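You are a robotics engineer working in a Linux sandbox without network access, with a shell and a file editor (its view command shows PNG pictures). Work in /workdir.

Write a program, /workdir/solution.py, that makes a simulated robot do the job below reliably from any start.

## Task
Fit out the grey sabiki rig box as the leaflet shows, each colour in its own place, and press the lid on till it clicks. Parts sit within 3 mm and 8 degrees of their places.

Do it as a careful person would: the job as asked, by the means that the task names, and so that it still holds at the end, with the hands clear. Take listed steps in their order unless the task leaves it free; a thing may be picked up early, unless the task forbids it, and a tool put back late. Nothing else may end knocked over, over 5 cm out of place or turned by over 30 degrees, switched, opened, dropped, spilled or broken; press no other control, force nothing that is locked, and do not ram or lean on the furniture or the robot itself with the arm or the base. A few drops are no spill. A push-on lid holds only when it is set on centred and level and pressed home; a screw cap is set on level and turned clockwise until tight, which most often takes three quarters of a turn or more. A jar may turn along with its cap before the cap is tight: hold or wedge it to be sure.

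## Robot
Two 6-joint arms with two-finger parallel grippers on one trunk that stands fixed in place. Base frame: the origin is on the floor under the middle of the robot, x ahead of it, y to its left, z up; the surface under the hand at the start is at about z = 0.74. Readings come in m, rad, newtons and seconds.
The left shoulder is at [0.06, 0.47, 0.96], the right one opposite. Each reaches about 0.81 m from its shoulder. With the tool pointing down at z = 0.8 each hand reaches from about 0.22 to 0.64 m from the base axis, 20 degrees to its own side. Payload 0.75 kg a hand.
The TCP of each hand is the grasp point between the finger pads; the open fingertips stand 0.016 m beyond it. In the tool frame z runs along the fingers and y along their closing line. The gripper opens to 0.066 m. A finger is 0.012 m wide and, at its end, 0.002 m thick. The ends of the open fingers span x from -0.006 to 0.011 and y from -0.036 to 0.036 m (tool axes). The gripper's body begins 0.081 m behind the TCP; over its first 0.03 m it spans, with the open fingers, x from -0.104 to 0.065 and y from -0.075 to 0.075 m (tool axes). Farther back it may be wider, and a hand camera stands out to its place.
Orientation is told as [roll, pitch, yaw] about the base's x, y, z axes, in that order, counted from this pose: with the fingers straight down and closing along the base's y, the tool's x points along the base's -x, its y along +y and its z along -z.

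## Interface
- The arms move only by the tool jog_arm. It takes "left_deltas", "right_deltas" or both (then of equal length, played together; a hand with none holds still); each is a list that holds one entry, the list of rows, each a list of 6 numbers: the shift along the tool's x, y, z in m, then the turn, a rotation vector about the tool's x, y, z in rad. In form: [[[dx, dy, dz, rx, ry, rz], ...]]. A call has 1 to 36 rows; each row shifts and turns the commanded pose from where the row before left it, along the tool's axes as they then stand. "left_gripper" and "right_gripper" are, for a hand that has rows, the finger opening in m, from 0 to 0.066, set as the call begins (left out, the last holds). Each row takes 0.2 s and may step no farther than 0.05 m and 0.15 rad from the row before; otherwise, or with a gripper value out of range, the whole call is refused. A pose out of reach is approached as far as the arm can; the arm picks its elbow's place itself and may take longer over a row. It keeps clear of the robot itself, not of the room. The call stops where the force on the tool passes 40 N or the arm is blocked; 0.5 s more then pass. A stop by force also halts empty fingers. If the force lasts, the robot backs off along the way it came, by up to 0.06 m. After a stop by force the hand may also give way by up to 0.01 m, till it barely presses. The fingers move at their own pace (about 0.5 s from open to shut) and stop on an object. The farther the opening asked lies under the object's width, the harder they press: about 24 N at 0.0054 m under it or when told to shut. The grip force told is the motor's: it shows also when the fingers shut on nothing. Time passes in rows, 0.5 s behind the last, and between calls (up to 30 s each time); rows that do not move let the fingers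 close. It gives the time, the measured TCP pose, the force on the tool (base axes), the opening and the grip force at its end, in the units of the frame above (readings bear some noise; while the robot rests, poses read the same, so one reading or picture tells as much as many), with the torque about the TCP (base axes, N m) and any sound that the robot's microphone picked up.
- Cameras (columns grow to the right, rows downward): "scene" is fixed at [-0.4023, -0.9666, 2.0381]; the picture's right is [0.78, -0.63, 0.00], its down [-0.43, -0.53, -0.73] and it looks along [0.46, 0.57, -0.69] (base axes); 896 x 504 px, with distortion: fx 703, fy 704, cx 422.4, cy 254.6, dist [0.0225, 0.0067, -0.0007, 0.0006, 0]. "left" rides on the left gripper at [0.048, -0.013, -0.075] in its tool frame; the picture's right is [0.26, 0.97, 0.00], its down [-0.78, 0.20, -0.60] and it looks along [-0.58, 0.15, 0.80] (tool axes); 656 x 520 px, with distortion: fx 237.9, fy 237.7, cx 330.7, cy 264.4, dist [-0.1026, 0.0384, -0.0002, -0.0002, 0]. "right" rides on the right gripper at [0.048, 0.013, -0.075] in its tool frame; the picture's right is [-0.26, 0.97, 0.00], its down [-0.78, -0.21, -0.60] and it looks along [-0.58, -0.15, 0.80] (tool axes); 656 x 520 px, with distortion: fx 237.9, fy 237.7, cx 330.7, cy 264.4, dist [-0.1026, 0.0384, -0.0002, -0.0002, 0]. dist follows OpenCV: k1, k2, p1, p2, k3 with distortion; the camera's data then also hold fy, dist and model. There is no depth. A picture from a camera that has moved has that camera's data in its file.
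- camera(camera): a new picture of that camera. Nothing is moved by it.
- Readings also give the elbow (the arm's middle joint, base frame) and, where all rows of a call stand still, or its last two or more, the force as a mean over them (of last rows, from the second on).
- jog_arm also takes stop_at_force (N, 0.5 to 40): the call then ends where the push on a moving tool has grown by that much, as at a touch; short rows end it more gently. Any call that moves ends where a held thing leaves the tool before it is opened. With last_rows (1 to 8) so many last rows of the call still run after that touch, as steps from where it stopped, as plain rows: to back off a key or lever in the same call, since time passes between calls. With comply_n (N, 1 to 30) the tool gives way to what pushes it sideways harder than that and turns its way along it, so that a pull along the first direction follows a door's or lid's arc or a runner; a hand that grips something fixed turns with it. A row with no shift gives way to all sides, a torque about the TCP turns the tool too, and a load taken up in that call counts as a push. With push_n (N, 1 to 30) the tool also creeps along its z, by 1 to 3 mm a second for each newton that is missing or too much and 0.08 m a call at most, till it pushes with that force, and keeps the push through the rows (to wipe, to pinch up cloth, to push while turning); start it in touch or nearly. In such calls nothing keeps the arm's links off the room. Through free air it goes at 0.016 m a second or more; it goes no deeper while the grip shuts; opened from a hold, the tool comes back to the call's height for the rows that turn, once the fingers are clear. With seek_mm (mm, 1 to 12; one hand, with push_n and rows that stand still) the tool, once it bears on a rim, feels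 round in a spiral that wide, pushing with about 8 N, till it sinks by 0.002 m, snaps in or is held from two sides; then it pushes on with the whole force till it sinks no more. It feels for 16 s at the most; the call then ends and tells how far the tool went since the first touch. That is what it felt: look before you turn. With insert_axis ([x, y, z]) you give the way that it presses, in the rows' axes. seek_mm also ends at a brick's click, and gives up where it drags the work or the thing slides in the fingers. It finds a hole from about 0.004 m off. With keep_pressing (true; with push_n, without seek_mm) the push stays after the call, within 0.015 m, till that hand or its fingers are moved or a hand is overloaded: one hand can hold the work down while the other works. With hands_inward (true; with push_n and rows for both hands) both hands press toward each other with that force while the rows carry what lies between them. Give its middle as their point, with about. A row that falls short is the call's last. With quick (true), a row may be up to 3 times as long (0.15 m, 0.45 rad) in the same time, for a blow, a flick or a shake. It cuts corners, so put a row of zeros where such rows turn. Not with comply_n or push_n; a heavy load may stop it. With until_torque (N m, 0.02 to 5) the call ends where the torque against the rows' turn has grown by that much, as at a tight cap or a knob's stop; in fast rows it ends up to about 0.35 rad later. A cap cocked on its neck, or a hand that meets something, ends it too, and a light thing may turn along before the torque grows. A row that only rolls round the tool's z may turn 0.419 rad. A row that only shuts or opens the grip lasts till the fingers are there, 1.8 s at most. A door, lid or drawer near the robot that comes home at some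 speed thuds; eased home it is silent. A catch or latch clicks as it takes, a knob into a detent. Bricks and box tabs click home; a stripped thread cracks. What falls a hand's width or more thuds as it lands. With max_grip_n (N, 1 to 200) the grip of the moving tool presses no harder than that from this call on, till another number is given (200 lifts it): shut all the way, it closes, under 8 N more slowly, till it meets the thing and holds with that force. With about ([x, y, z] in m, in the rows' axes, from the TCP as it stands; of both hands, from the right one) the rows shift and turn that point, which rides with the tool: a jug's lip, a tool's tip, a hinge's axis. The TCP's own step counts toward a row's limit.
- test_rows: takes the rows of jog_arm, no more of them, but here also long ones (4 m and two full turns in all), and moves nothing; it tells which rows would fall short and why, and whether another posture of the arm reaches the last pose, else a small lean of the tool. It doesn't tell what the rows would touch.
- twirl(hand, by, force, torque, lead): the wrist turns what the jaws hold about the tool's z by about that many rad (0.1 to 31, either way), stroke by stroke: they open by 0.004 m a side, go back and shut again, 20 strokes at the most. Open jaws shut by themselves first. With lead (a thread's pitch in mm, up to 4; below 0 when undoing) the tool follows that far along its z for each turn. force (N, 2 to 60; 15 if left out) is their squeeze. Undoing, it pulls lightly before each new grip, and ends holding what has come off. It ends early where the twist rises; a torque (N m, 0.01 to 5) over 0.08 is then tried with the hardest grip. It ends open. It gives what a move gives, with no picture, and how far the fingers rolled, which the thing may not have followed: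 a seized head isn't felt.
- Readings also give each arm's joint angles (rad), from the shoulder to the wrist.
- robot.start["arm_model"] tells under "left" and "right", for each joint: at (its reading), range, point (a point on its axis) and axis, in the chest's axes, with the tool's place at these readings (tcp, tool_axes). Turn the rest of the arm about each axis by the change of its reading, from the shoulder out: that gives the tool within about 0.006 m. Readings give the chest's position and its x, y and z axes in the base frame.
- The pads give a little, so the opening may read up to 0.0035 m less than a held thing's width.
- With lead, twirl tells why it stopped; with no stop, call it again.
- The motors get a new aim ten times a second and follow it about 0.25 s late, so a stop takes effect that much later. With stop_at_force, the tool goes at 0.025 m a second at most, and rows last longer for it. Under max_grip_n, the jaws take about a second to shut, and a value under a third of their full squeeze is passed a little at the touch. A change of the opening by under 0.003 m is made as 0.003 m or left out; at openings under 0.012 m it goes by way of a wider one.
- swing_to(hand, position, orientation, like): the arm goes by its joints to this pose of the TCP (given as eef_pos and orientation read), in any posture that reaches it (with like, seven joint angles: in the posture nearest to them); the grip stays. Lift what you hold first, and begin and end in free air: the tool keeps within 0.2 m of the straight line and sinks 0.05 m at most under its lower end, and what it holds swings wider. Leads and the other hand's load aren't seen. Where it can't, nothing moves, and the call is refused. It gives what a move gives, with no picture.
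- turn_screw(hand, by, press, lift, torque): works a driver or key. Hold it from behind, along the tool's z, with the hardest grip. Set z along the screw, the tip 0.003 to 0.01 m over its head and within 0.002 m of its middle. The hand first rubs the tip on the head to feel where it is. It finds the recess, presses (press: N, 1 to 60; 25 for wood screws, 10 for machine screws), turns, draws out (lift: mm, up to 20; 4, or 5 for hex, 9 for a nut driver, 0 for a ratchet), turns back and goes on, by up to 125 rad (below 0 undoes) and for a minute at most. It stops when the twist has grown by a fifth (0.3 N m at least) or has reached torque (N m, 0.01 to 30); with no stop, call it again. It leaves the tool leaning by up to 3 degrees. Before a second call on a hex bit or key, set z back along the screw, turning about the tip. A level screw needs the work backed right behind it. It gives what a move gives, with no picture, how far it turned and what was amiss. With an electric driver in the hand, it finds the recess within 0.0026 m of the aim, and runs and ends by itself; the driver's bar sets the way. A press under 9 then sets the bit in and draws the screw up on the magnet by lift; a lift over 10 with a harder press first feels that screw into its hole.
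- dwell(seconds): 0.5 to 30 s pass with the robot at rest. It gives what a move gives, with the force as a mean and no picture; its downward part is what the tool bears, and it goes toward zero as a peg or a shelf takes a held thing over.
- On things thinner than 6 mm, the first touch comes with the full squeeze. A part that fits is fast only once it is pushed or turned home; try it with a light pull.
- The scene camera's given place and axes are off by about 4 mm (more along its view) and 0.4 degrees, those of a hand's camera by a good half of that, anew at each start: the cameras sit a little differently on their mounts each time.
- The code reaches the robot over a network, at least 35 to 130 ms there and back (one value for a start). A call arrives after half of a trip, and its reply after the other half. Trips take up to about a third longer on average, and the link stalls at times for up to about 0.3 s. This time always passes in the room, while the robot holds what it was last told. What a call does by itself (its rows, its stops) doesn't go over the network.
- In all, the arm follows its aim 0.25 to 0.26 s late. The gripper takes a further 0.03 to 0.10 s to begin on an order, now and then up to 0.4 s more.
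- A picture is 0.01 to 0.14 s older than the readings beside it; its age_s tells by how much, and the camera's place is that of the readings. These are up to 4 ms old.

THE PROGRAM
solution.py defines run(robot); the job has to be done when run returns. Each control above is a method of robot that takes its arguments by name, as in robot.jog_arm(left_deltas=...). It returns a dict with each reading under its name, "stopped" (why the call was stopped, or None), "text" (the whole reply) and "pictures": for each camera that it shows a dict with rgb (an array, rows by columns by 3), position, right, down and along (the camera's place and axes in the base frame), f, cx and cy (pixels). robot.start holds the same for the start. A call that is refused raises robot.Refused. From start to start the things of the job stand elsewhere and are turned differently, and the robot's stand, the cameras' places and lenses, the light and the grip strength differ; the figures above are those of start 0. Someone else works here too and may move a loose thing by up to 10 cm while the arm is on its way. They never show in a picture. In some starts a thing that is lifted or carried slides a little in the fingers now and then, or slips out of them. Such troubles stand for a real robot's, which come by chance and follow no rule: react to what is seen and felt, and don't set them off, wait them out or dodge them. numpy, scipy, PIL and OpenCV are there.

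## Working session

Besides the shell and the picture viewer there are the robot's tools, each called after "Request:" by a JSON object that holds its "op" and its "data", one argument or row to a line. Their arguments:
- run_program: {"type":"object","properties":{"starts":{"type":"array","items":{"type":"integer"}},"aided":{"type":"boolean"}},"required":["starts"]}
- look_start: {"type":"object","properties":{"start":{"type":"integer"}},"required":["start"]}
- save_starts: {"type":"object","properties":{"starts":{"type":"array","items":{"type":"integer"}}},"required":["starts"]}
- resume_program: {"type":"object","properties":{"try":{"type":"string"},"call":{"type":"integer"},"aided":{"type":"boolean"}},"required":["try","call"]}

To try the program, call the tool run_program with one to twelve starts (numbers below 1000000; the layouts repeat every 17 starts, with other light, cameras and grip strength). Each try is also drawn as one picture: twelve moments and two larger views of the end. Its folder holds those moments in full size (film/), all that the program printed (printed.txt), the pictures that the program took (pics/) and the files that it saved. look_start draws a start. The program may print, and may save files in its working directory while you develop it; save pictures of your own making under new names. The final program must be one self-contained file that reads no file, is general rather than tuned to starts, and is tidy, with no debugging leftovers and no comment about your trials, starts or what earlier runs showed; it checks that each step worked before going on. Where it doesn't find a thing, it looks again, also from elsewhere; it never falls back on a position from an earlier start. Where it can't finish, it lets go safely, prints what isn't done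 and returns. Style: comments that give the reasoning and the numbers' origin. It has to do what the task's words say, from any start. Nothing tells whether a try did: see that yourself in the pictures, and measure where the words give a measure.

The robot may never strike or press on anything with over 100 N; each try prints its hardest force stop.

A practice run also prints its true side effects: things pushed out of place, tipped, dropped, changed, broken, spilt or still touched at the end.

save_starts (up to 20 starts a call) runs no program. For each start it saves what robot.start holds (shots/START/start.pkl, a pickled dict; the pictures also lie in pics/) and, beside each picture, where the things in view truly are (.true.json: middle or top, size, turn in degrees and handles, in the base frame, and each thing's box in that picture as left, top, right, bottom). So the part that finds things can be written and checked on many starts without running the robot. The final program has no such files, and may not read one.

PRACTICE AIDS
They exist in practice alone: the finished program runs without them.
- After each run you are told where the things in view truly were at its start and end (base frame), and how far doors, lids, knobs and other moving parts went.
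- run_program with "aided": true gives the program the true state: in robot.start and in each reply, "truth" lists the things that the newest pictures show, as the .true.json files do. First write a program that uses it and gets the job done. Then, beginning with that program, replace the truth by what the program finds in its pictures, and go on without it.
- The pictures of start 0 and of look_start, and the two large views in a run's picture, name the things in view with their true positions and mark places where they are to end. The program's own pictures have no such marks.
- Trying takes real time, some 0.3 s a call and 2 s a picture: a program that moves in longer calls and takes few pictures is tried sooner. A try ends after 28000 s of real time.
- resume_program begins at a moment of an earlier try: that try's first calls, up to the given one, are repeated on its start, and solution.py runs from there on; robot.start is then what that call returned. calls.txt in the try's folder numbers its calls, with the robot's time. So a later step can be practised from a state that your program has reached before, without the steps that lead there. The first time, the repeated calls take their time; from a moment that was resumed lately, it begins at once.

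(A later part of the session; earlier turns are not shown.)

```bash
cd /workdir; sed -n 356,640p runs/042_start5/log.txt | grep -v "look [lr] score\|  travel " | cut -c1-170 | sed 's/lag \[[^]]*\] sag \[[^]]*\]//' | head -190
```

```text
 196  490.3 CASE 10 mm sinker [19. 60.  9.] -90.0 90
 197  494.1     land  l at [ -9.1 174.9 125.4] off (1.9 1.3 0.4 | 0.0 -0.4 -0.0)  F [0.6, -0.8, 1.4] gap 66.0
 199  497.3     land  l at [-74.3 100.7 125.8] off (-3.3 -2.9 0.8 | -0.1 0.3 -0.0)  F [0.5, -1.0, 0.6] gap 66.0
 201  501.1     land  l at [-21.   35.3 125. ] off (1.0 1.7 -3.5 | 0.4 0.1 -0.1)  F [2.4, -1.5, 1.0] gap 66.0
 202  501.1    search 10 mm sinker 0.98 [ 77.2 -80.4   5. ] z[-0.06 -1.   -0.  ] x[ 1.   -0.06  0.  ] (0.3, 0.1)
 203  506.3     land  l at [ 18.1   3.5 128.6] off (0.1 1.8 -0.0 | -0.1 -0.1 0.4)  F [1.6, -0.6, 1.2] gap 66.0
 205  509.7     land  l at [-54.  -68.7 124.6] off (-1.0 -0.4 -0.5 | -0.0 0.3 0.3)  F [0.8, -1.5, 1.4] gap 66.0
 207  515.4     land  l at [-180.   320.4  243.6] off (-0.5 0.2 2.4 | -0.5 -0.6 -0.3)  F [-0.5, 0.1, 2.0] gap 66.0
 208  520.0     land  r at [  16.8 -164.   126.8] off (0.6 -0.3 -0.6 | 0.0 -0.3 -0.3)  F [0.4, -0.2, 2.1] gap 66.0
 209  520.0    examine 10 mm sinker 0.25/0.59 [ 92.4 -18.9  21.1] z[-0.57  0.23  0.79] x[0.39 0.92 0.02] (4, 1.5) hunch [ 77.2 -80.4   5. ] z[-0.06 -1.   -0.  ] x[ 1.   -
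 209  520.0    TRUE [19. 60.  9.] -90.0 90
 209  520.0    examine 10 mm sinker 0.33/0.65 [-34.3  78.7  51.8] z[-0.07  0.53  0.84] x[ 0.99 -0.06  0.11] (4, 1.5) hunch [-31.8  91.4  63.8] z[ 0. -0.  1.] x[ 1. -0. -0
 209  520.0    TRUE [19. 60.  9.] -90.0 90
 210  527.0     land  r at [-177.7 -340.1  243.7] off (0.5 1.0 1.6 | 0.5 0.2 0.4)  F [-1.6, 0.7, 1.3] gap 66.0
 211  532.2     land  l at [-53.5 -38.9 125.5] off (-0.4 -0.4 -2.8 | 0.2 0.2 0.1)  F [0.8, -0.2, 1.9] gap 66.0
 213  535.4     land  l at [ -9.4  35.7 125.8] off (2.3 2.5 -2.1 | 0.4 -0.1 0.3)  F [0.1, -0.6, 1.6] gap 66.0
 215  538.6     land  l at [  9.9 102.5 126.6] off (0.2 0.6 -1.0 | -0.0 0.0 0.1)  F [0.6, 0.7, 0.9] gap 66.0
 216  538.6    search 10 mm sinker 0.66 [-40.6  16.6  68.2] z[-0.01  0.07  1.  ] x[ 1.   -0.01  0.01] (4, 1.5)
 216  538.6    search 10 mm sinker 1.26 [20.9 58.5  9.1] z[ 0.99 -0.01  0.16] x[0.01 1.   0.  ] (4, 1.5)
 216  538.6    search 10 mm sinker 1.55 [19.6 61.9 13. ] z[0.99 0.02 0.11] x[-0.02  1.    0.03] (4, 1.5)
 216  538.6    examine 10 mm sinker 0.56/1.02 [21.  57.9 11.6] z[ 1.    0.05 -0.07] x[-0.05  1.   -0.01] (4, 1.5) hunch [19.6 61.9 13. ] z[0.99 0.02 0.11] x[-0.02  1.    
 216  538.6    TRUE [19. 60.  9.] -90.0 90
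 217  545.1     land  l at [ 7.2 60.1 57.1] off (-1.0 0.1 -1.6 | 0.3 0.1 -0.2)  F [-2.1, 2.2, 1.2] gap 10.4
 219  549.3     move  l at [ 8.8 59.6 34. ] off (0.6 -0.4 1.3 | -0.3 -0.3 -0.0)  F [1.2, -0.3, 1.6] gap 10.4
 219  549.3 REACH [-4. 60. 17.] 10.524134473682718 lean 0 [ 0.7 -0.5  1.3] [19. 60.  9.] -90.0 90
 220  550.5     fingers l 0.0 -> 0.0 N 16.0 {'max_grip_n': 200}
 221  556.3     fingers l 15.5 -> 11.1 N 0.1 {}
 222  558.1     move  l at [ 6.  61.3 54.5] off (-2.2 1.3 -3.2 | 0.3 0.1 -0.1)  F [0.8, -0.6, -6.8] gap 11.1
 223  562.0     land  l at [39.6 59.6 49.3] off (0.6 -0.4 1.3 | 0.2 -0.0 -0.1)  F [1.0, -1.0, 0.7] gap 0.0
 225  566.3     move  l at [40.1 60.7 24.7] off (1.2 0.7 2.7 | -0.0 -0.6 -0.0)  F [-4.6, 4.6, 4.6] gap 0.0
 225  566.3 REACH [33 60  5] 0 lean 10 [1.3 0.7 2.7] [18. 61. 17.] 95.0 95
 226  568.6 STOPPED stopped in row 8 (left hand): the force on the tool changed by as much as was asked; the commanded pose now lies on the row's line, as far along as th
 226  568.6     move  l at [38.2 62.6 23.8] off (12.3 2.6 1.8 | 0.4 -0.0 0.5)  F [2.5, -2.3, 1.7] gap 0.0
 227  571.6     move  l at [41.3 58.9 73.4] off (3.0 -3.7 19.6 | -1.5 -1.4 -0.3)  F [0.4, 0.1, -2.4] gap 0.0
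 228  575.0     move  l at [ 41.8  58.3 164.7] off (0.6 -0.6 14.7 | -1.2 -1.3 -0.1)  F [-1.3, 1.6, -1.4] gap 0.0
 230  579.3     land  l at [-3.3 59.  60.1] off (0.8 -1.0 1.4 | -0.3 -0.3 -0.2)  F [1.1, 0.1, 0.8] gap 10.0
 232  583.5     move  l at [-3.8 60.1 33.6] off (0.3 0.1 0.9 | -0.1 -0.1 0.2)  F [0.3, -1.2, 1.0] gap 10.0
 232  583.5 REACH [-16.  60.  17.] 10.524134473682718 lean 0 [0.4 0.1 0.9] [16. 61. 16.] 91.0 90
 233  584.7     fingers l 0.0 -> 0.0 N 17.3 {'max_grip_n': 200}
 234  590.9     fingers l 15.5 -> 10.4 N 0.0 {}
 235  592.7     move  l at [-4.8 60.7 56.2] off (-0.7 0.7 -1.5 | 0.3 0.3 -0.2)  F [4.6, -4.2, -4.8] gap 10.4
 236  596.6     land  l at [38.7 60.4 46.4] off (-0.3 0.4 -1.6 | 0.3 0.3 -0.2)  F [1.4, -0.9, 1.0] gap 0.0
 238  600.9     move  l at [41.5 60.  29.4] off (2.5 -0.0 7.4 | -0.1 -0.7 0.1)  F [-2.0, 1.1, 8.5] gap 0.0
 238  600.9 REACH [33 60  5] 0 lean 10 [ 2.7 -0.1  7.4] [16. 66. 16.] 91.0 90
 239  603.5     move  l at [35.5 63.7 24.5] off (9.5 3.7 2.6 | 1.0 0.5 1.0)  F [4.8, -1.7, 0.1] gap 0.0
 240  606.3     move  l at [36.5 63.2 58.2] off (1.0 -0.5 3.7 | -0.4 -0.1 -0.2)  F [-0.5, -0.3, -2.6] gap 0.0
 241  610.0     land  l at [-4.5 59.4 57.9] off (-0.5 -0.6 -0.8 | -0.2 -0.3 -0.3)  F [1.0, -0.8, 0.9] gap 10.0
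 243  614.4     move  l at [-2.8 60.9 34.4] off (1.2 0.9 1.7 | -0.2 -0.3 0.4)  F [1.2, -0.8, 1.3] gap 10.0
 243  614.4 REACH [-16.  60.  17.] 10.524134473682718 lean 0 [1.3 0.8 1.7] [14. 67. 16.] 91.0 90
 244  615.6     fingers l 0.0 -> 0.0 N 16.8 {'max_grip_n': 200}
 245  621.4     fingers l 15.5 -> 11.2 N 0.0 {}
 246  623.2     move  l at [-4.2 59.5 63.5] off (-0.1 -0.5 5.8 | -0.2 -0.3 0.3)  F [0.3, 0.7, -1.4] gap 16.0
 247  627.1     land  l at [39.2 60.9 48.2] off (0.2 0.9 0.2 | 0.1 -0.1 0.2)  F [1.3, -1.5, 1.4] gap 0.0
 249  631.4     move  l at [40.5 61.3 23.1] off (1.5 1.3 1.1 | 0.2 0.1 0.2)  F [0.7, -1.0, 5.3] gap 0.0
 249  631.4 REACH [33 60  5] 0 lean 10 [1.5 1.4 1.1] [15. 73. 16.] 82.0 90
 250  633.5 STOPPED stopped in row 8 (left hand): the force on the tool changed by as much as was asked; the commanded pose now lies on the row's line, as far along as th
 250  633.5     move  l at [38.7 62.8 22.9] off (12.8 2.8 0.9 | 0.8 0.3 0.6)  F [-2.1, 2.4, -2.1] gap 0.0
 251  636.5     move  l at [37.3 67.9 33. ] off (-1.4 5.1 -20.0 | 1.2 1.2 0.6)  F [8.5, -7.5, -10.2] gap 0.0
 252  641.4     move  l at [ 35.   68.3 136. ] off (-2.3 0.4 -14.0 | 0.3 0.9 0.3)  F [2.7, -3.2, -5.6] gap 0.0
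 254  645.7     land  l at [-4.9 58.8 60.7] off (-0.8 -1.2 2.0 | -0.3 -0.0 0.0)  F [0.6, -0.6, 1.1] gap 10.0
 256  650.3     move  l at [-3.1 59.8 33.7] off (0.9 -0.2 1.0 | -0.2 -0.1 0.4)  F [0.9, -0.2, 1.1] gap 9.9
 256  650.3 REACH [-16.  60.  17.] 10.524134473682718 lean 0 [ 1.  -0.3  1. ] [ 2. 82. 21.] 93.0 93
 257  651.5     fingers l 0.0 -> 0.0 N 17.4 {'max_grip_n': 200}
 258  657.8     fingers l 15.5 -> 10.4 N 0.1 {}
 259  659.6     move  l at [-3.7 61.6 53.3] off (0.3 1.6 -4.4 | 0.2 0.3 0.2)  F [0.7, -0.7, -5.2] gap 10.4
 259  659.6 PRINT 10 mm sinker: it stays in a winder's slot
 260  663.9     land  l at [ 19.4 142.8 123.8] off (0.1 2.7 -7.3 | 0.7 0.5 0.4)  F [-0.3, -0.9, -3.1] gap 10.5
 262  668.0     land  l at [-19.7  70.1 119.9] off (-1.4 -0.0 -5.1 | 0.5 0.7 0.2)  F [-2.6, 2.6, -3.6] gap 10.5
 264  671.9     land  l at [-17.2  -1.5 134.4] off (-1.8 -1.6 1.8 | -0.1 0.2 -0.3)  F [3.5, -6.6, -4.1] gap 10.7
 265  671.9    search 10 mm sinker 1.38 [127.8 164.3 -13. ] z[-1.   -0.06  0.  ] x[ 0.06 -1.   -0.  ] (0.3, 0.1)
 266  677.7     land  l at [ 21.2 178.5 131.6] off (1.2 2.0 0.5 | -0.0 -0.2 0.1)  F [-1.1, 0.6, -2.1] gap 10.7
 267  677.7    examine 10 mm sinker 0.19/0.56 [128. 167. -13.] z[-1.   -0.07  0.  ] x[ 0.07 -1.   -0.  ] (0.3, 0.1) hunch [127.8 164.3 -13. ] z[-1.   -0.06  0.  ] x[ 0.06
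 267  677.7    TRUE [ 33. 201. 130.] 91.0 62
 267  677.7    examine 10 mm sinker 0.21/0.65 [88.1 82.5 20.4] z[ 0.05 -0.08  1.  ] x[0.75 0.66 0.01] (4, 1.5) hunch [21.  57.9 11.6] z[ 1.    0.05 -0.07] x[-0.05  1.   -
 267  677.7    TRUE [ 33. 201. 130.] 91.0 62
 268  683.7     land  l at [-56.8 -40.2 125. ] off (-3.6 -1.6 -3.4 | 0.2 0.4 -0.5)  F [0.7, -1.5, -1.6] gap 10.7
 270  687.1     land  l at [ -8.6  36.3 136.5] off (3.1 3.1 8.6 | -0.5 -0.7 0.5)  F [2.2, -2.6, -4.3] gap 10.7
 272  691.0     land  l at [ 11.2 102.6 130.1] off (1.4 0.7 2.5 | -0.2 -0.4 0.5)  F [4.5, -5.1, -4.6] gap 10.9
 273  691.0    search 10 mm sinker 1.03 [-68.2 -51.9   5. ] z[ 0.18  0.98 -0.  ] x[-0.98  0.18 -0.  ] (0.3, 0.1)
 273  691.0    search 10 mm sinker 1.12 [  61.8 -198.6    5. ] z[-0.02 -1.   -0.  ] x[ 1.   -0.02 -0.  ] (0.3, 0.1)
 273  691.0    examine 10 mm sinker 0.52/0.68 [  61.6 -203.2    5.1] z[-0.03 -1.   -0.  ] x[ 1.   -0.03 -0.  ] (0.3, 0.1) hunch [  61.8 -198.6    5. ] z[-0.02 -1.   -0.  
 273  691.0    TRUE [ 19. 123. 120.] 93.0 87
 274  697.6     land  l at [ 10.7  52.1 206.6] off (-0.6 -0.1 0.2 | 0.2 0.1 -0.2)  F [3.7, -3.5, -3.3] gap 10.9
 275  697.6    search 10 mm sinker 1.34 [151.  298.9 -13. ] z[-0.92 -0.4  -0.  ] x[ 0.4  -0.92 -0.  ] (0.3, 0.1)
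 275  697.6    examine 10 mm sinker 0.65/1.34 [151.  298.9 -13. ] z[-0.92 -0.4  -0.  ] x[ 0.4  -0.92 -0.  ] (0.3, 0.1) hunch [151.  298.9 -13. ] z[-0.92 -0.4  -0.  ] x[ 0
 275  697.6    TRUE [ 32.  71. 207.] 90.0 57
 275  697.6  pick 10 mm sinker ('left', 83, 10.0, 3)
 276  704.6     land  l at [143.5 294.2  47.9] off (3.7 0.1 10.0 | 0.2 -0.9 -0.3)  F [-2.4, 1.2, 6.4] gap 11.1
 277  704.6    see 10 mm sinker False 0.20/85 0.40/57 moved (0.0 0.0 0.0 | 0.0 0.0 0.0) at [151.  298.9 -13. ] (0.3, 0.1)
 277  704.6    search 10 mm sinker 1.14 [202.9 451.6 -13. ] z[ 0.53  0.85 -0.  ] x[-0.85  0.53 -0.  ] (0.3, 0.1)
 277  704.6    examine 10 mm sinker 0.54/1.14 [202.9 451.6 -13. ] z[ 0.53  0.85 -0.  ] x[-0.85  0.53 -0.  ] (0.3, 0.1) hunch [202.9 451.6 -13. ] z[ 0.53  0.85 -0.  ] x[-0
 277  704.6    TRUE [148. 325.  58.] 101.0 35
 277  704.6  pick 10 mm sinker ('left', 65, 10.0, 3)
 279  717.2     land  l at [204.  451.   34.3] off (1.3 -0.4 0.0 | -0.3 -0.5 0.1)  F [1.4, -0.3, 0.8] gap 23.8
 280  717.2    see 10 mm sinker False 0.00/5 0.00/5 moved (0.0 0.0 0.0 | 0.0 0.0 0.0) at [202.9 451.6 -13. ] (0.3, 0.1)
 280  717.2    search 10 mm sinker 1.12 [155.4 415.4 -13. ] z[-0.98  0.18  0.  ] x[-0.18 -0.98  0.  ] (0.3, 0.1)
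 280  717.2    examine 10 mm sinker 0.42/1.12 [155.4 415.4 -13. ] z[-0.98  0.18  0.  ] x[-0.18 -0.98  0.  ] (0.3, 0.1) hunch [155.4 415.4 -13. ] z[-0.98  0.18  0.  ] x[-0
 280  717.2    TRUE [196. 380.  -7.] 35.0 102
 280  717.2  pick 10 mm sinker ('left', 80, 10.0, 3)
 282  734.4     land  l at [140.4 416.7  36.6] off (2.0 -1.9 2.3 | -0.2 -0.3 -0.2)  F [-0.5, -0.6, 3.4] gap 23.6
 283  734.4    see 10 mm sinker True 0.30/73 0.47/63 moved (8.2 7.2 0.0 | -0.0 -0.0 -0.6) at [163.6 422.7 -13. ] (0.3, 0.1)
 284  736.6     land  l at [157.5 420.2  36.2] off (10.8 -5.8 24.9 | 0.0 -2.9 -0.3)  F [-9.9, -0.1, 20.0] gap 23.1
 285  736.6    see 10 mm sinker True 0.20/67 0.45/62 moved (20.1 3.2 0.0 | -0.0 -0.0 -4.0) at [183.7 425.8 -12.9] (0.3, 0.1)
 285  736.6  pick 10 mm sinker ('left', 80, 10.0, 3)
 286  740.6     land  l at [167.8 430.2  34.7] off (0.8 -0.1 0.5 | 0.0 -0.1 0.2)  F [0.8, 0.5, 1.7] gap 24.0
 287  740.6    see 10 mm sinker True 0.41/67 0.42/67 moved (2.0 2.3 0.0 | -0.0 -0.0 -0.7) at [185.7 428.2 -12.9] (0.3, 0.1)
 288  742.9     land  l at [177.7 431.9  36.1] off (8.7 -0.9 24.8 | -0.4 -2.5 0.4)  F [-6.4, 0.8, 20.7] gap 24.0
 289  742.9    see 10 mm sinker True 0.33/67 0.43/74 moved (9.6 0.3 0.0 | -0.0 -0.0 -1.4) at [195.3 428.5 -12.9] (0.3, 0.1)
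 289  742.9  pick 10 mm sinker ('left', 83, 10.0, 3)
 291  753.2     land  l at [186.4 431.3  46.2] off (2.8 -0.7 8.3 | 0.2 -0.8 0.1)  F [-2.6, -1.3, 9.2] gap 23.5
 292  753.2    see 10 mm sinker False 0.14/85 0.16/84 moved (0.0 0.0 0.0 | 0.0 0.0 0.0) at [195.3 428.5 -12.9] (0.3, 0.1)
 292  753.2    search 10 mm sinker 1.03 [258.2 326.3 -13. ] z[-0.97 -0.24 -0.  ] x[ 0.24 -0.97 -0.  ] (0.3, 0.1)
 292  753.2    examine 10 mm sinker 0.35/1.03 [258.2 326.3 -13. ] z[-0.97 -0.24 -0.  ] x[ 0.24 -0.97 -0.  ] (0.3, 0.1) hunch [258.2 326.3 -13. ] z[-0.97 -0.24 -0.  ] x[ 0
 292  753.2    TRUE [228. 390.  -7.] 26.0 101
 292  753.2  pick 10 mm sinker None
 294  766.3     land  l at [219.7 325.2  17.8] off (-2.6 0.4 -6.0 | 0.0 0.6 -0.1)  F [-0.3, 1.1, 1.3] gap 0.0
 295  771.5     move  l at [257.7 324.5  10.1] off (-10.7 -12.8 11.3 | -0.2 -0.8 -0.7)  F [-9.4, -0.2, 10.8] gap 0.0
 295  771.5 PRINT 10 mm sinker: the pose is out of reach
 295  771.5    examine 10 mm sinker 0.00/0.00 [258.2 326.3 -13. ] z[-0.97 -0.24 -0.  ] x[ 0.24 -0.97 -0.  ] (4, 1.5) hunch [258.2 326.3 -13. ] z[-0.97 -0.24 -0.  ] x[ 0.2
 295  771.5    TRUE [266. 387.  -7.] 29.0 101
 296  777.1     move  l at [257.5 336.8 148.4] off (-0.2 12.3 -1.6 | 0.1 -0.1 1.0)  F [-0.2, 0.5, -1.0] gap 0.0
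 298  785.5     land  l at [-53.4 -38.3 126.7] off (-0.3 0.3 -1.7 | 0.1 0.1 0.1)  F [0.6, -0.7, 1.4] gap 66.0
 300  788.9     land  l at [ -9.5  34.3 136.8] off (2.2 1.1 8.9 | -0.7 -0.2 0.5)  F [4.7, -4.9, 0.1] gap 66.0
 302  792.3     land  l at [ 11.5 101.2 132.9] off (1.8 -0.7 5.3 | -0.5 -0.1 0.1)  F [5.3, -4.2, 0.2] gap 66.0
 303  792.3    search 10 mm sinker 0.74 [ -23.1 -100.5   26.1] z[0.06 0.22 0.97] x[ 1.    0.01 -0.07] (4, 1.5)
 303  792.3    search 10 mm sinker 0.88 [ 6.3 99.8 24.8] z[ 1.    0.04 -0.08] x[-0.04  1.    0.01] (4, 1.5)
 303  792.3    examine 10 mm sinker 0.24/0.66 [ 8.7 98.3 28.2] z[ 1.    0.01 -0.02] x[-0.01  1.    0.  ] (4, 1.5) hunch [ 6.3 99.8 24.8] z[ 1.    0.04 -0.08] x[-0.04  1. 
 303  792.3    TRUE [266. 388.  -7.] 29.0 101
 304  799.4     land  l at [  1.7 260.7 195.3] off (-2.0 -1.5 -2.6 | -0.1 0.1 -0.5)  F [-0.1, 0.1, 1.2] gap 66.0
 305  799.4    search 10 mm sinker 1.08 [247.1 434.3 -13. ] z[-0.25 -0.97 -0.  ] x[ 0.97 -0.25 -0.  ] (0.3, 0.1)
 305  799.4    examine 10 mm sinker 0.42/1.08 [247.1 434.3 -13. ] z[-0.25 -0.97 -0.  ] x[ 0.97 -0.25 -0.  ] (0.3, 0.1) hunch [247.1 434.3 -13. ] z[-0.25 -0.97 -0.  ] x[ 0
 305  799.4    TRUE [266. 388.  -7.] 29.0 101
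 305  799.4  pick 10 mm sinker ('left', 3536, 43.0, 3)
 307  811.8     land  l at [237.1 436.1  29.4] off (-1.5 -0.4 -4.9 | 0.2 0.5 -0.1)  F [0.2, 0.0, 1.4] gap 57.0
 308  811.8    see 10 mm sinker True 0.25/69 0.56/70 moved (6.2 -12.4 -0.0 | 0.0 0.0 -1.3) at [253.3 421.9 -13. ] (0.3, 0.1)
 309  813.8     land  l at [248.9 421.8  20.6] off (4.0 -2.5 9.4 | -0.6 -1.1 0.7)  F [1.1, 0.4, 9.0] gap 57.1
 310  813.8    see 10 mm sinker True 0.41/69 0.52/79 moved (-8.9 -10.2 0.0 | -0.0 0.0 -1.0) at [244.4 411.7 -13. ] (0.3, 0.1)
 310  813.8  pick 10 mm sinker ('left', 3536, 43.0, 3)
 311  818.5     land  l at [233.6 413.2  28.6] off (-2.4 -1.1 -5.6 | 0.2 0.4 -0.2)  F [0.6, 0.4, 2.8] gap 57.0
 312  818.5    see 10 mm sinker True 0.49/68 0.47/70 moved (4.7 0.9 0.0 | 0.0 -0.0 0.1) at [249.1 412.6 -13. ] (0.3, 0.1)
 313  820.6     land  l at [245.6 412.4  17.7] off (4.9 -2.8 6.4 | -0.4 -1.0 -0.0)  F [1.7, -1.1, 6.2] gap 57.0
 314  820.6    see 10 mm sinker True 0.49/69 0.49/69 moved (3.9 1.8 0.0 | -0.0 0.0 2.0) at [253.  414.4 -13. ] (0.3, 0.1)
 314  820.6  pick 10 mm sinker ('left', 3536, 43.0, 3)
 315  825.4     land  l at [241.6 419.2  27.7] off (-2.9 2.5 -6.6 | 0.3 1.0 -0.3)  F [-5.0, 0.1, 0.7] gap 57.0
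 316  825.4    see 10 mm sinker True 0.49/69 0.50/69 moved (-1.2 -5.5 0.0 | 0.0 -0.0 0.9) at [251.8 408.9 -13. ] (0.3, 0.1)
 317  827.4     land  l at [245.6 410.1  18.7] off (2.4 -0.9 7.4 | 0.2 -0.8 -0.3)  F [-4.9, 0.1, 8.5] gap 56.8
 318  827.4    see 10 mm sinker True 0.53/71 0.53/71 moved (-0.2 -1.3 -0.0 | 0.0 -0.0 -0.5) at [251.6 407.6 -13. ] (0.3, 0.1)
 319  830.6     move  l at [252.1 410.8  16.2] off (9.0 1.0 21.6 | 0.4 -2.2 -0.6)  F [-7.5, 0.1, 17.6] gap 56.8
 320  831.8     move  l at [240.3 411.4  19.1] off (-2.7 1.6 -2.1 | 0.2 0.3 0.0)  F [7.5, -0.2, -1.9] gap 57.0
 320  831.8 PRINT 10 mm sinker: a finger came down on something
 320  831.8  pick 10 mm sinker ('left', 3536, 43.0, 3)
 321  836.3     land  l at [239.5 410.5  26.3] off (-3.6 0.7 -8.0 | 0.1 1.0 -0.1)  F [-5.0, 0.6, 0.5] gap 57.0
 322  836.3    see 10 mm sinker True 0.53/68 0.53/68 moved (1.8 1.8 -0.0 | 0.0 -0.0 -0.5) at [253.4 409.4 -13. ] (0.3, 0.1)
 322  836.3    search again 10 mm sinker 1.26 [256.8 422.2 -13. ] z[ 0.25  0.97 -0.  ] x[-0.97  0.25 -0.  ] (0.3, 0.1)
 322  836.3  pick 10 mm sinker ('left', 3521, 43.0, 3)
 323  841.9     land  l at [245.2 426.   29.5] off (-3.1 1.5 -4.8 | -0.0 0.7 0.0)  F [-5.1, 0.5, 1.1] gap 57.0
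 324  841.9    see 10 mm sinker True 0.48/67 0.48/67 moved (-1.0 -1.1 0.0 | -0.0 0.0 0.4) at [255.8 421.2 -13. ] (0.3, 0.1)
 325  845.1     move  l at [254.7 423.5   9.8] off (7.4 0.1 15.2 | -1.0 -1.7 1.5)  F [-2.6, 0.7, 9.9] gap 57.0
 326  846.5     move  l at [246.8 423.1  22.5] off (-0.5 -0.2 1.2 | 0.1 -0.2 -0.1)  F [6.0, 0.4, -2.4] gap 57.0
 326  846.5 PRINT 10 mm sinker: a finger came down on something
 326  846.5  pick 10 mm sinker ('left', 3520, 43.0, 3)
 328  857.7     land  l at [253.6 423.9  36.7] off (-0.0 2.2 -1.4 | -0.0 0.4 0.1)  F [-4.8, -0.7, 0.3] gap 57.0
 329  857.7    see 10 mm sinker True 0.53/70 0.52/81 moved (2.9 5.8 0.0 | -0.0 0.0 -1.4) at [258.7 427.  -13. ] (0.3, 0.1)
 329  857.7    search again 10 mm sinker 0.94 [253.7 411.6   3.5] z[0.01 0.01 1.  ] x[ 0.99 -0.14 -0.  ] (0.3, 0.1)
 329  857.7  pick 10 mm sinker ('left', 2312, 10.0, 0)
 331  867.1     land  l at [244.  410.6  61.3] off (-1.2 1.2 -1.0 | 0.2 -0.2 0.1)  F [-0.6, -0.4, 0.4] gap 24.0
 332  867.1    see 10 mm sinker True 0.42/45 0.45/45 moved (0.6 5.1 -0.0 | -0.1 0.0 0.0) at [254.2 416.7   3.5] (0.3, 0.1)
 332  867.1    search again 10 mm sinker 1.04 [219.  408.9 -13. ] z[-0.29 -0.96  0.  ] x[ 0.96 -0.29 -0.  ] (0.3, 0.1)
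 332  867.1  pick 10 mm sinker ('left', 305, 10.0, 7.5)
 333  876.4     land  l at [213.7 390.6  38.3] off (1.9 -2.4 4.6 | -0.0 -0.6 -0.3)  F [-1.8, 0.9, 4.8] gap 23.6
 334  876.4    see 10 mm sinker False 0.28/56 0.34/70 moved (0.0 0.0 0.0 | 0.0 0.0 0.0) at [219.  408.9 -13. ] (0.3, 0.1)
 334  876.4    search 10 mm sinker 1.20 [201.7 407.2 -13. ] z[ 0.97 -0.25  0.  ] x[ 0.25  0.97 -0.  ] (0.3, 0.1)
 334  876.4    examine 10 mm sinker 0.61/1.20 [201.7 407.2 -13. ] z[ 0.97 -0.25  0.  ] x[ 0.25  0.97 -0.  ] (0.3, 0.1) hunch [201.7 407.2 -13. ] z[ 0.97 -0.25  0.  ] x[ 0
 334  876.4    TRUE [252. 435.  -9.] -107.0 90
 334  876.4  pick 10 mm sinker ('left', 68, 10.0, 3)
 335  885.3     land  l at [212.4 405.   44. ] off (1.8 0.1 6.6 | -0.4 -0.3 0.1)  F [-4.9, 0.6, 9.3] gap 23.8
 336  885.3    see 10 mm sinker True 0.14/85 0.51/86 moved (-0.3 -20.5 0.0 | 0.0 -0.0 -1.6) at [201.4 386.7 -13. ] (0.3, 0.1)
 336  885.3  pick 10 mm sinker ('left', 68, 10.0, 3)
 337  890.0     land  l at [213.9 388.8  42.7] off (3.6 4.6 5.2 | 0.3 -0.8 -0.1)  F [0.0, 0.0, 13.6] gap 24.0
 338  890.0    see 10 mm sinker True 0.27/84 0.52/87 moved (2.0 -14.3 0.0 | -0.0 -0.0 -0.1) at [203.4 372.4 -13. ] (0.3, 0.1)
 338  890.0  pick 10 mm sinker ('left', 68, 10.0, 3)
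 339  895.1     land  l at [215.2 374.5  43.2] off (2.8 4.7 5.7 | 0.3 -0.7 -0.1)  F [-1.3, 0.3, 11.8] gap 24.1
 340  895.1    see 10 mm sinker True 0.30/85 0.54/87 moved (2.1 -13.3 0.0 | -0.0 0.0 -0.1) at [205.5 359.1 -13. ] (0.3, 0.1)
 341  897.5     land  l at [227.7 367.6  42.3] off (13.2 11.2 27.8 | -0.0 -3.2 0.7)  F [-7.4, 3.5, 23.0] gap 24.1
 342  897.5    see 10 mm sinker True 0.44/88 0.44/88 moved (4.2 -4.1 0.0 | 0.0 0.0 -1.8) at [209.8 355.  -12.9] (0.3, 0.1)
 342  897.5 PRINT 10 mm sinker: it is never where it was last seen
 342  897.5 == FIT 10 mm sinker False (241.5 263.6 -46.8 | 27.7 85.4 0.2)
 342  897.5 RESULT 10 mm sinker False [271. 401.  -9.] -107.0 90
```

```bash
cd /workdir; cat src/30_kit.py; grep -n "def set_fingers" -A22 src/50_arm.py; grep -n "def finger_points" -A16 src/*.py; ls runs/042_start5 runs/042_start5/film
```

```text
# ------------------------------------------------------------------ the kit
# Kit axes: the origin lies on the board under the middle of the box, y runs along the box
# to the robot's left, z is up. Sizes were measured in close pictures of the kit; colours
# are those of a level face in plain light, and only their ratios count.

BACKGROUND, TABLE, BOARD = (150, 140, 130), (122, 137, 112), (218, 172, 118)
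GREY, WOOD, BRASS, WHITE = (98, 96, 93), (165, 114, 70), (215, 175, 95), (240, 235, 225)

TABLE_Z, FLOOR_Z, SHOULDER_Z, LIP_Z = -18, 4, 18, 24
BAY_X, DIVIDER_X, WINDER_X = -31.5, -11, 18.75      # the three rows, front to back, as in the leaflet's top view
SLOT_YS = range(90, -91, -30)
GROOVE_YS, RING_YS = (6, -71), (-16, -49)

# Where the board's holders keep the parts that are not loose.
STAND_X, STAND_YS = -15, range(151, 356, 34)
STRIP_X, STRIP_YS = -155, {8: 270, 7: 190, 6: 310, 5: 230}      # by the sinker's radius
CLIP_X, CLIP_YS = -140, (-20, -65)
RAIL_X, RAIL_Y = 80, -250


def kit_shape():
    """The table, the board with its holders, and the empty box."""
    solids = [block((-245, 500), (-900, 700), (-40, TABLE_Z), TABLE, drawn=False),
              block((-194.6, 104.4), (-379.3, 379.3), (TABLE_Z, 0), BOARD),
              block((-47, 47), (-108, 108), (0, FLOOR_Z), (62, 60, 58), drawn=False),
              block((STAND_X - 25, STAND_X + 25), (151, 355), (0, 0.1), (55, 42, 28), drawn=False),
              block((STRIP_X - 14.2, STRIP_X + 14.2), (170, 330), (0, 12), WOOD, shade=0.55)]
    solids += [spot(r + 1.3, (STRIP_X, y), 12, (50, 35, 25)) for r, y in STRIP_YS.items()]
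    for y in RING_YS:
        solids += [lathe([(14.2, FLOOR_Z), (14.2, 14.5)], GREY, (BAY_X, y), shade=0.25),
                   spot(11.9, (BAY_X, y), 14.5, (45, 45, 44))]

    def add(colour, xs, ys, zs):
        solids.append(block(xs, ys, zs, colour, shade=0.35 if colour == GREY else 0.5))

    for s in (-1, 1):
        def band(middle, near, far):
            return middle + s * near, middle + s * far

        for x, y, zs in ((53.5, 114.5, (0, SHOULDER_Z)), (50, 111, (SHOULDER_Z, LIP_Z))):
            add(GREY, band(0, 47, x), (-y, y), zs)
            add(GREY, (-x, x), band(0, 108, y), zs)
        add(GREY, (-47, -16), band(0, 105, 108), (FLOOR_Z, 16))
        add(GREY, band(DIVIDER_X, 2.9, 4.9), (-108, 108), (FLOOR_Z, 10))
        for y in SLOT_YS:
            add(GREY, (-6, 47), band(y, 8.9, 11), (FLOOR_Z, 20))
        for y in GROOVE_YS:
            add(GREY, (-47, -16), band(y, 2.9, 4.9), (FLOOR_Z, 16))
        add(WOOD, band(0, 54.4, 65.9), (-25, 25), (0, 9))
        add(WOOD, (-25, 25), band(0, 115.5, 127), (0, 9))
        for e in (-1, 1):
            add(GREY, band(DIVIDER_X, 2.9, 4.9), (e * 104, e * 108), (FLOOR_Z, LIP_Z))
            solids += [spot(3, (s * 60.1, e * 16), 9, BRASS), spot(3, (e * 16, s * 121.2), 9, BRASS)]
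            add(WOOD, band(RAIL_X, 2.2, 8), (RAIL_Y + e * 65, RAIL_Y + e * 95), (0, 12))
        add(WOOD, band(STAND_X, 25.4, 33.1), (137.2, 369.4), (0, 13.8))
        for y in STAND_YS:
            add(WOOD, (STAND_X - 25.4, STAND_X + 25.4), band(y, 9.4, 13.2), (0, 14))
        for y in CLIP_YS:
            add(WOOD, (CLIP_X - 17, CLIP_X + 17), band(y, 1.8, 8), (0, 12))
    return Shape(solids)


306:    def set_fingers(self, opening, **options):
307-        self._learn_sag()
308-        self.send([self.aim] * 2, opening, **options)
309-
310-    def bear_down(self, force):
311-        """Bring the force on the tool toward this many N, straight up.
312-
313-        A command that just lies deeper would also push sideways, since the arm is stiffest along its length.
314-        So each joint is led by the torque that is still missing there.
315-        """
316-        tip = self.links.forward(self.q) @ pose(TIPS.mean(0))
317-        levers = [(self.links.forward(self.q + 1e-4 * e) @ pose(TIPS.mean(0)) - tip)[:3, 3] / 0.1 for e in np.eye(6)]
318-        lead = np.array(levers) @ (self.force - force * Z) / self.STIFFNESS
319-        command = self.links.joints(self.aim)
320-        return self.send([self.links.forward(command + share * lead) for share in (0.5, 1, 1, 1)])
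src/60_plan.py:56:def finger_points(opening, width):
src/60_plan.py-57-    """Points on both fingers when open, and on their tips when shut on this width."""
src/60_plan.py-58-    points = []
src/60_plan.py-59-    for back in (0, 2.5, 5, 8, 12, 17, 23, 30, 38, 47, 57, 68):
src/60_plan.py-60-        xs = np.linspace(-1.2 - 0.36 * back, 8.8 + 0.2 * back + 6 * (back > 55), 4 + int(back > 10) + int(back > 25))
src/60_plan.py-61-        points += [(x, opening / 2 + 1.1 + 0.43 * back, 15.7 - back) for x in xs]
src/60_plan.py-62-        points += [(x, width / 2 + 0.1 * back + 0.5, 15.7 - back) for x in xs[[0, -1]]]
src/60_plan.py-63-    return np.vstack([points, np.multiply(points, [1, -1, 1])])
src/60_plan.py-64-
src/60_plan.py-65-
src/60_plan.py-66-def body_points():
src/60_plan.py-67-    """Points on the gripper's body, within the robot's data and as the scene camera shows it.
src/60_plan.py-68-
src/60_plan.py-69-    The fingers' rail is wide but shallow; the camera stands out in front and a narrow housing behind.
src/60_plan.py-70-    """
src/60_plan.py-71-    points = [(x, y, z) for x, z in ((-32, -111), (-32, -81), (-16, -81), (0, -81), (16, -81), (32, -81), (32, -111))
src/60_plan.py-72-              for y in np.linspace(-75, 75, 11)]
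runs/042_start5:
calls.txt
film
film.png
log.txt
pics
printed.txt
rec.pkl
solution.py

runs/042_start5/film:
00_0s.png
01_41s.png
02_82s.png
03_116s.png
04_147s.png
05_209s.png
06_267s.png
07_382s.png
08_470s.png
09_591s.png
10_819s.png
11_904s.png
```

```bash
cd /workdir; for d in runs/042_*; do echo == $d; grep "CASE\|RESULT\|REACH\|fingers . [0-9.]* -> .*" $d/log.txt | awk '/CASE/{c=($4=="12"||$4=="10")} c' | cut -c1-150 | head -30; done | head -120
```

```text
== runs/042_start0
== runs/042_start1
 125  300.7 CASE 12 mm sinker [ 8. 62. 13.] -139.0 103
 170  410.2 REACH [-16.  60.  17.] 14.42896136841926 lean 0 [0.5 0.8 2.7] [ 8. 62. 13.] -139.0 103
 171  411.4     fingers l 0.0 -> 0.0 N 19.3 {'max_grip_n': 200}
 172  412.6     fingers l 19.4 -> 18.6 N 0.1 {}
 176  422.5 REACH [33 60  5] 0 lean 0 [ 0.3 -0.4  6. ] [11. 61. 12.] -109.0 102
 181  436.1 REACH [-16.  60.  17.] 14.42896136841926 lean 0 [ 0.  -0.3  3.2] [ 5. 61. 13.] -104.0 105
 182  437.2     fingers l 0.0 -> 0.0 N 20.1 {'max_grip_n': 200}
 183  438.5     fingers l 19.4 -> 18.9 N 0.0 {}
 187  448.3 REACH [33 60  5] 0 lean 0 [-1.4  0.3  1.6] [11. 60. 14.] -95.0 111
 192  461.8 REACH [-16.  60.  17.] 14.42896136841926 lean 0 [-1.3 -0.8  3.3] [ 6. 60. 13.] -94.0 105
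 193  463.0     fingers l 0.0 -> 0.0 N 20.0 {'max_grip_n': 200}
 194  464.2     fingers l 19.4 -> 19.2 N 0.4 {}
 198  474.1 REACH [33 60  5] 0 lean 0 [-3.5  0.1  0.6] [ 7. 61. 13.] -92.0 104
 205  491.9 REACH [-16.  60.  17.] 14.42896136841926 lean 0 [ 0.4 -1.2  3.5] [ 5. 62. 13.] -91.0 105
 206  493.1     fingers l 0.0 -> 0.0 N 19.4 {'max_grip_n': 200}
 207  494.4     fingers l 19.4 -> 18.7 N 0.0 {}
 271  654.5 REACH [-16.  60.  17.] 14.42896136841926 lean 0 [-0.5 -0.1  2.8] [ 8. 61. 13.] -87.0 103
 272  655.7     fingers l 0.0 -> 0.0 N 19.5 {'max_grip_n': 200}
 273  656.9     fingers l 19.4 -> 18.9 N 0.1 {}
 277  666.6 REACH [33 60  5] 0 lean 0 [-1.7  0.1  0.9] [11. 60. 15.] -85.0 117
 282  680.0 REACH [-16.  60.  17.] 14.42896136841926 lean 0 [ 1.4 -0.2  3.3] [ 5. 60. 13.] -88.0 105
 283  681.2     fingers l 0.0 -> 0.0 N 20.0 {'max_grip_n': 200}
 284  682.4     fingers l 19.4 -> 18.7 N 0.0 {}
 288  692.3 REACH [33 60  5] 0 lean 0 [-1.9 -1.2  0.7] [ 8. 58. 13.] -100.0 104
 293  705.8 REACH [-16.  60.  17.] 14.42896136841926 lean 0 [0.6 0.3 3. ] [ 5. 60. 13.] -97.0 105
 294  707.0     fingers l 0.0 -> 0.0 N 18.5 {'max_grip_n': 200}
 295  708.2     fingers l 19.4 -> 18.9 N 0.0 {}
 299  717.9 REACH [33 60  5] 0 lean 0 [ 0.1 -0.2  5.2] [ 7. 61. 13.] -91.0 104
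 304  731.6 REACH [-16.  60.  17.] 14.42896136841926 lean 0 [ 0.9 -0.7  3.4] [ 6. 62. 13.] -84.0 104
 305  732.8     fingers l 0.0 -> 0.0 N 20.1 {'max_grip_n': 200}
== runs/042_start11
 138  333.1 CASE 10 mm sinker [ 8. 60. 12.] 108.0 103
 155  372.0 REACH [-16.  60.  17.] 10.524134473682718 lean 0 [ 0.1  0.4 -0.2] [ 8. 60. 12.] 108.0 103
 156  373.2     fingers l 0.0 -> 8.6 N 25.0 {'max_grip_n': 200}
 158  381.3     fingers l 24.0 -> 23.6 N 0.1 {}
 169  407.0     fingers l 0.0 -> 8.6 N 25.5 {'max_grip_n': 200}
 174  417.2     fingers l 24.0 -> 22.6 N 0.0 {}
 180  434.5     fingers l 0.0 -> 8.8 N 25.3 {'max_grip_n': 200}
 187  451.0     fingers l 24.0 -> 23.6 N 0.0 {}
 189  453.1 RESULT 10 mm sinker True [-30.  93.  34.] -102.0 0
== runs/042_start15
== runs/042_start3
== runs/042_start5
 196  490.3 CASE 10 mm sinker [19. 60.  9.] -90.0 90
 219  549.3 REACH [-4. 60. 17.] 10.524134473682718 lean 0 [ 0.7 -0.5  1.3] [19. 60.  9.] -90.0 90
 220  550.5     fingers l 0.0 -> 0.0 N 16.0 {'max_grip_n': 200}
 221  556.3     fingers l 15.5 -> 11.1 N 0.1 {}
 225  566.3 REACH [33 60  5] 0 lean 10 [1.3 0.7 2.7] [18. 61. 17.] 95.0 95
 232  583.5 REACH [-16.  60.  17.] 10.524134473682718 lean 0 [0.4 0.1 0.9] [16. 61. 16.] 91.0 90
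 233  584.7     fingers l 0.0 -> 0.0 N 17.3 {'max_grip_n': 200}
 234  590.9     fingers l 15.5 -> 10.4 N 0.0 {}
 238  600.9 REACH [33 60  5] 0 lean 10 [ 2.7 -0.1  7.4] [16. 66. 16.] 91.0 90
 243  614.4 REACH [-16.  60.  17.] 10.524134473682718 lean 0 [1.3 0.8 1.7] [14. 67. 16.] 91.0 90
 244  615.6     fingers l 0.0 -> 0.0 N 16.8 {'max_grip_n': 200}
 245  621.4     fingers l 15.5 -> 11.2 N 0.0 {}
 249  631.4 REACH [33 60  5] 0 lean 10 [1.5 1.4 1.1] [15. 73. 16.] 82.0 90
 256  650.3 REACH [-16.  60.  17.] 10.524134473682718 lean 0 [ 1.  -0.3  1. ] [ 2. 82. 21.] 93.0 93
 257  651.5     fingers l 0.0 -> 0.0 N 17.4 {'max_grip_n': 200}
 258  657.8     fingers l 15.5 -> 10.4 N 0.1 {}
 342  897.5 RESULT 10 mm sinker False [271. 401.  -9.] -107.0 90
== runs/042_start7
 120  283.9 CASE 12 mm sinker [ 7. 60. 13.] 111.0 104
 195  468.6 REACH [-16.  60.  17.] 14.42896136841926 lean 0 [-0.8 -1.2  2.8] [ 7. 60. 13.] 111.0 104
 196  469.8     fingers l 0.0 -> 0.0 N 21.7 {'max_grip_n': 200}
 197  472.3     fingers l 19.4 -> 18.9 N 0.0 {}
 201  481.9 REACH [33 60  5] 0 lean 10 [-0.6 -0.4 -0.5] [10. 61. 12.] -129.0 102
 206  495.2 REACH [-16.  60.  17.] 14.42896136841926 lean 0 [-0.  -1.6  2.9] [ 4. 61. 13.] -109.0 105
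 207  496.4     fingers l 0.0 -> 0.0 N 21.6 {'max_grip_n': 200}
 208  498.9     fingers l 19.4 -> 18.9 N 0.1 {}
 212  508.5 REACH [33 60  5] 0 lean 10 [-1.4 -0.7 -1. ] [ 8. 61. 13.] -98.0 103
 217  521.6 REACH [-16.  60.  17.] 14.42896136841926 lean 0 [-0.8 -0.6  3.3] [ 4. 62. 13.] -95.0 105
 218  522.9     fingers l 0.0 -> 0.0 N 21.9 {'max_grip_n': 200}
 219  525.3     fingers l 19.4 -> 18.9 N 0.1 {}
 223  535.0 REACH [33 60  5] 0 lean 10 [-0.9 -0.1 -0.6] [ 7. 59. 13.] -103.0 104
 228  548.4 REACH [-16.  60.  17.] 14.42896136841926 lean 0 [-1.2  1.3  3. ] [ 7. 60. 13.] -112.0 104
 229  549.6     fingers l 0.0 -> 0.0 N 20.4 {'max_grip_n': 200}
 230  552.0     fingers l 19.4 -> 18.9 N 0.0 {}
 251  612.8 REACH [-14.  60.  17.] 14.42896136841926 lean 0 [-0.7 -1.1  4.3] [10. 59. 12.] 168.0 102
 252  614.0     fingers l 0.0 -> 0.0 N 21.8 {'max_grip_n': 200}
 253  616.4     fingers l 19.4 -> 18.9 N 0.1 {}
 257  626.1 REACH [33 60  5] 0 lean 10 [-0.4 -1.4  0.5] [13. 62. 12.] -130.0 102
 262  639.4 REACH [-16.  60.  17.] 14.42896136841926 lean 0 [-0.7 -1.1  2.9] [ 4. 61. 13.] -105.0 105
 263  640.6     fingers l 0.0 -> 0.0 N 21.8 {'max_grip_n': 200}
 264  643.1     fingers l 19.4 -> 18.9 N 0.0 {}
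 268  652.7 REACH [33 60  5] 0 lean 10 [-1.6  0.  -0.9] [ 7. 61. 13.] -100.0 104
 273  666.1 REACH [-16.  60.  17.] 14.42896136841926 lean 0 [ 0.1 -0.4  3. ] [ 4. 62. 13.] -97.0 105
 274  667.3     fingers l 0.0 -> 0.0 N 20.6 {'max_grip_n': 200}
 275  669.8     fingers l 19.4 -> 18.9 N 0.0 {}
 279  679.5 REACH [33 60  5] 0 lean 10 [ 0.4 -0.9  0.5] [ 7. 62. 13.] -92.0 103
 284  692.8 REACH [-16.  60.  17.] 14.42896136841926 lean 0 [ 0.1 -0.2  2.9] [ 4. 62. 13.] -90.0 105
 285  694.0     fingers l 0.0 -> 0.0 N 21.1 {'max_grip_n': 200}
== runs/042_start9
```

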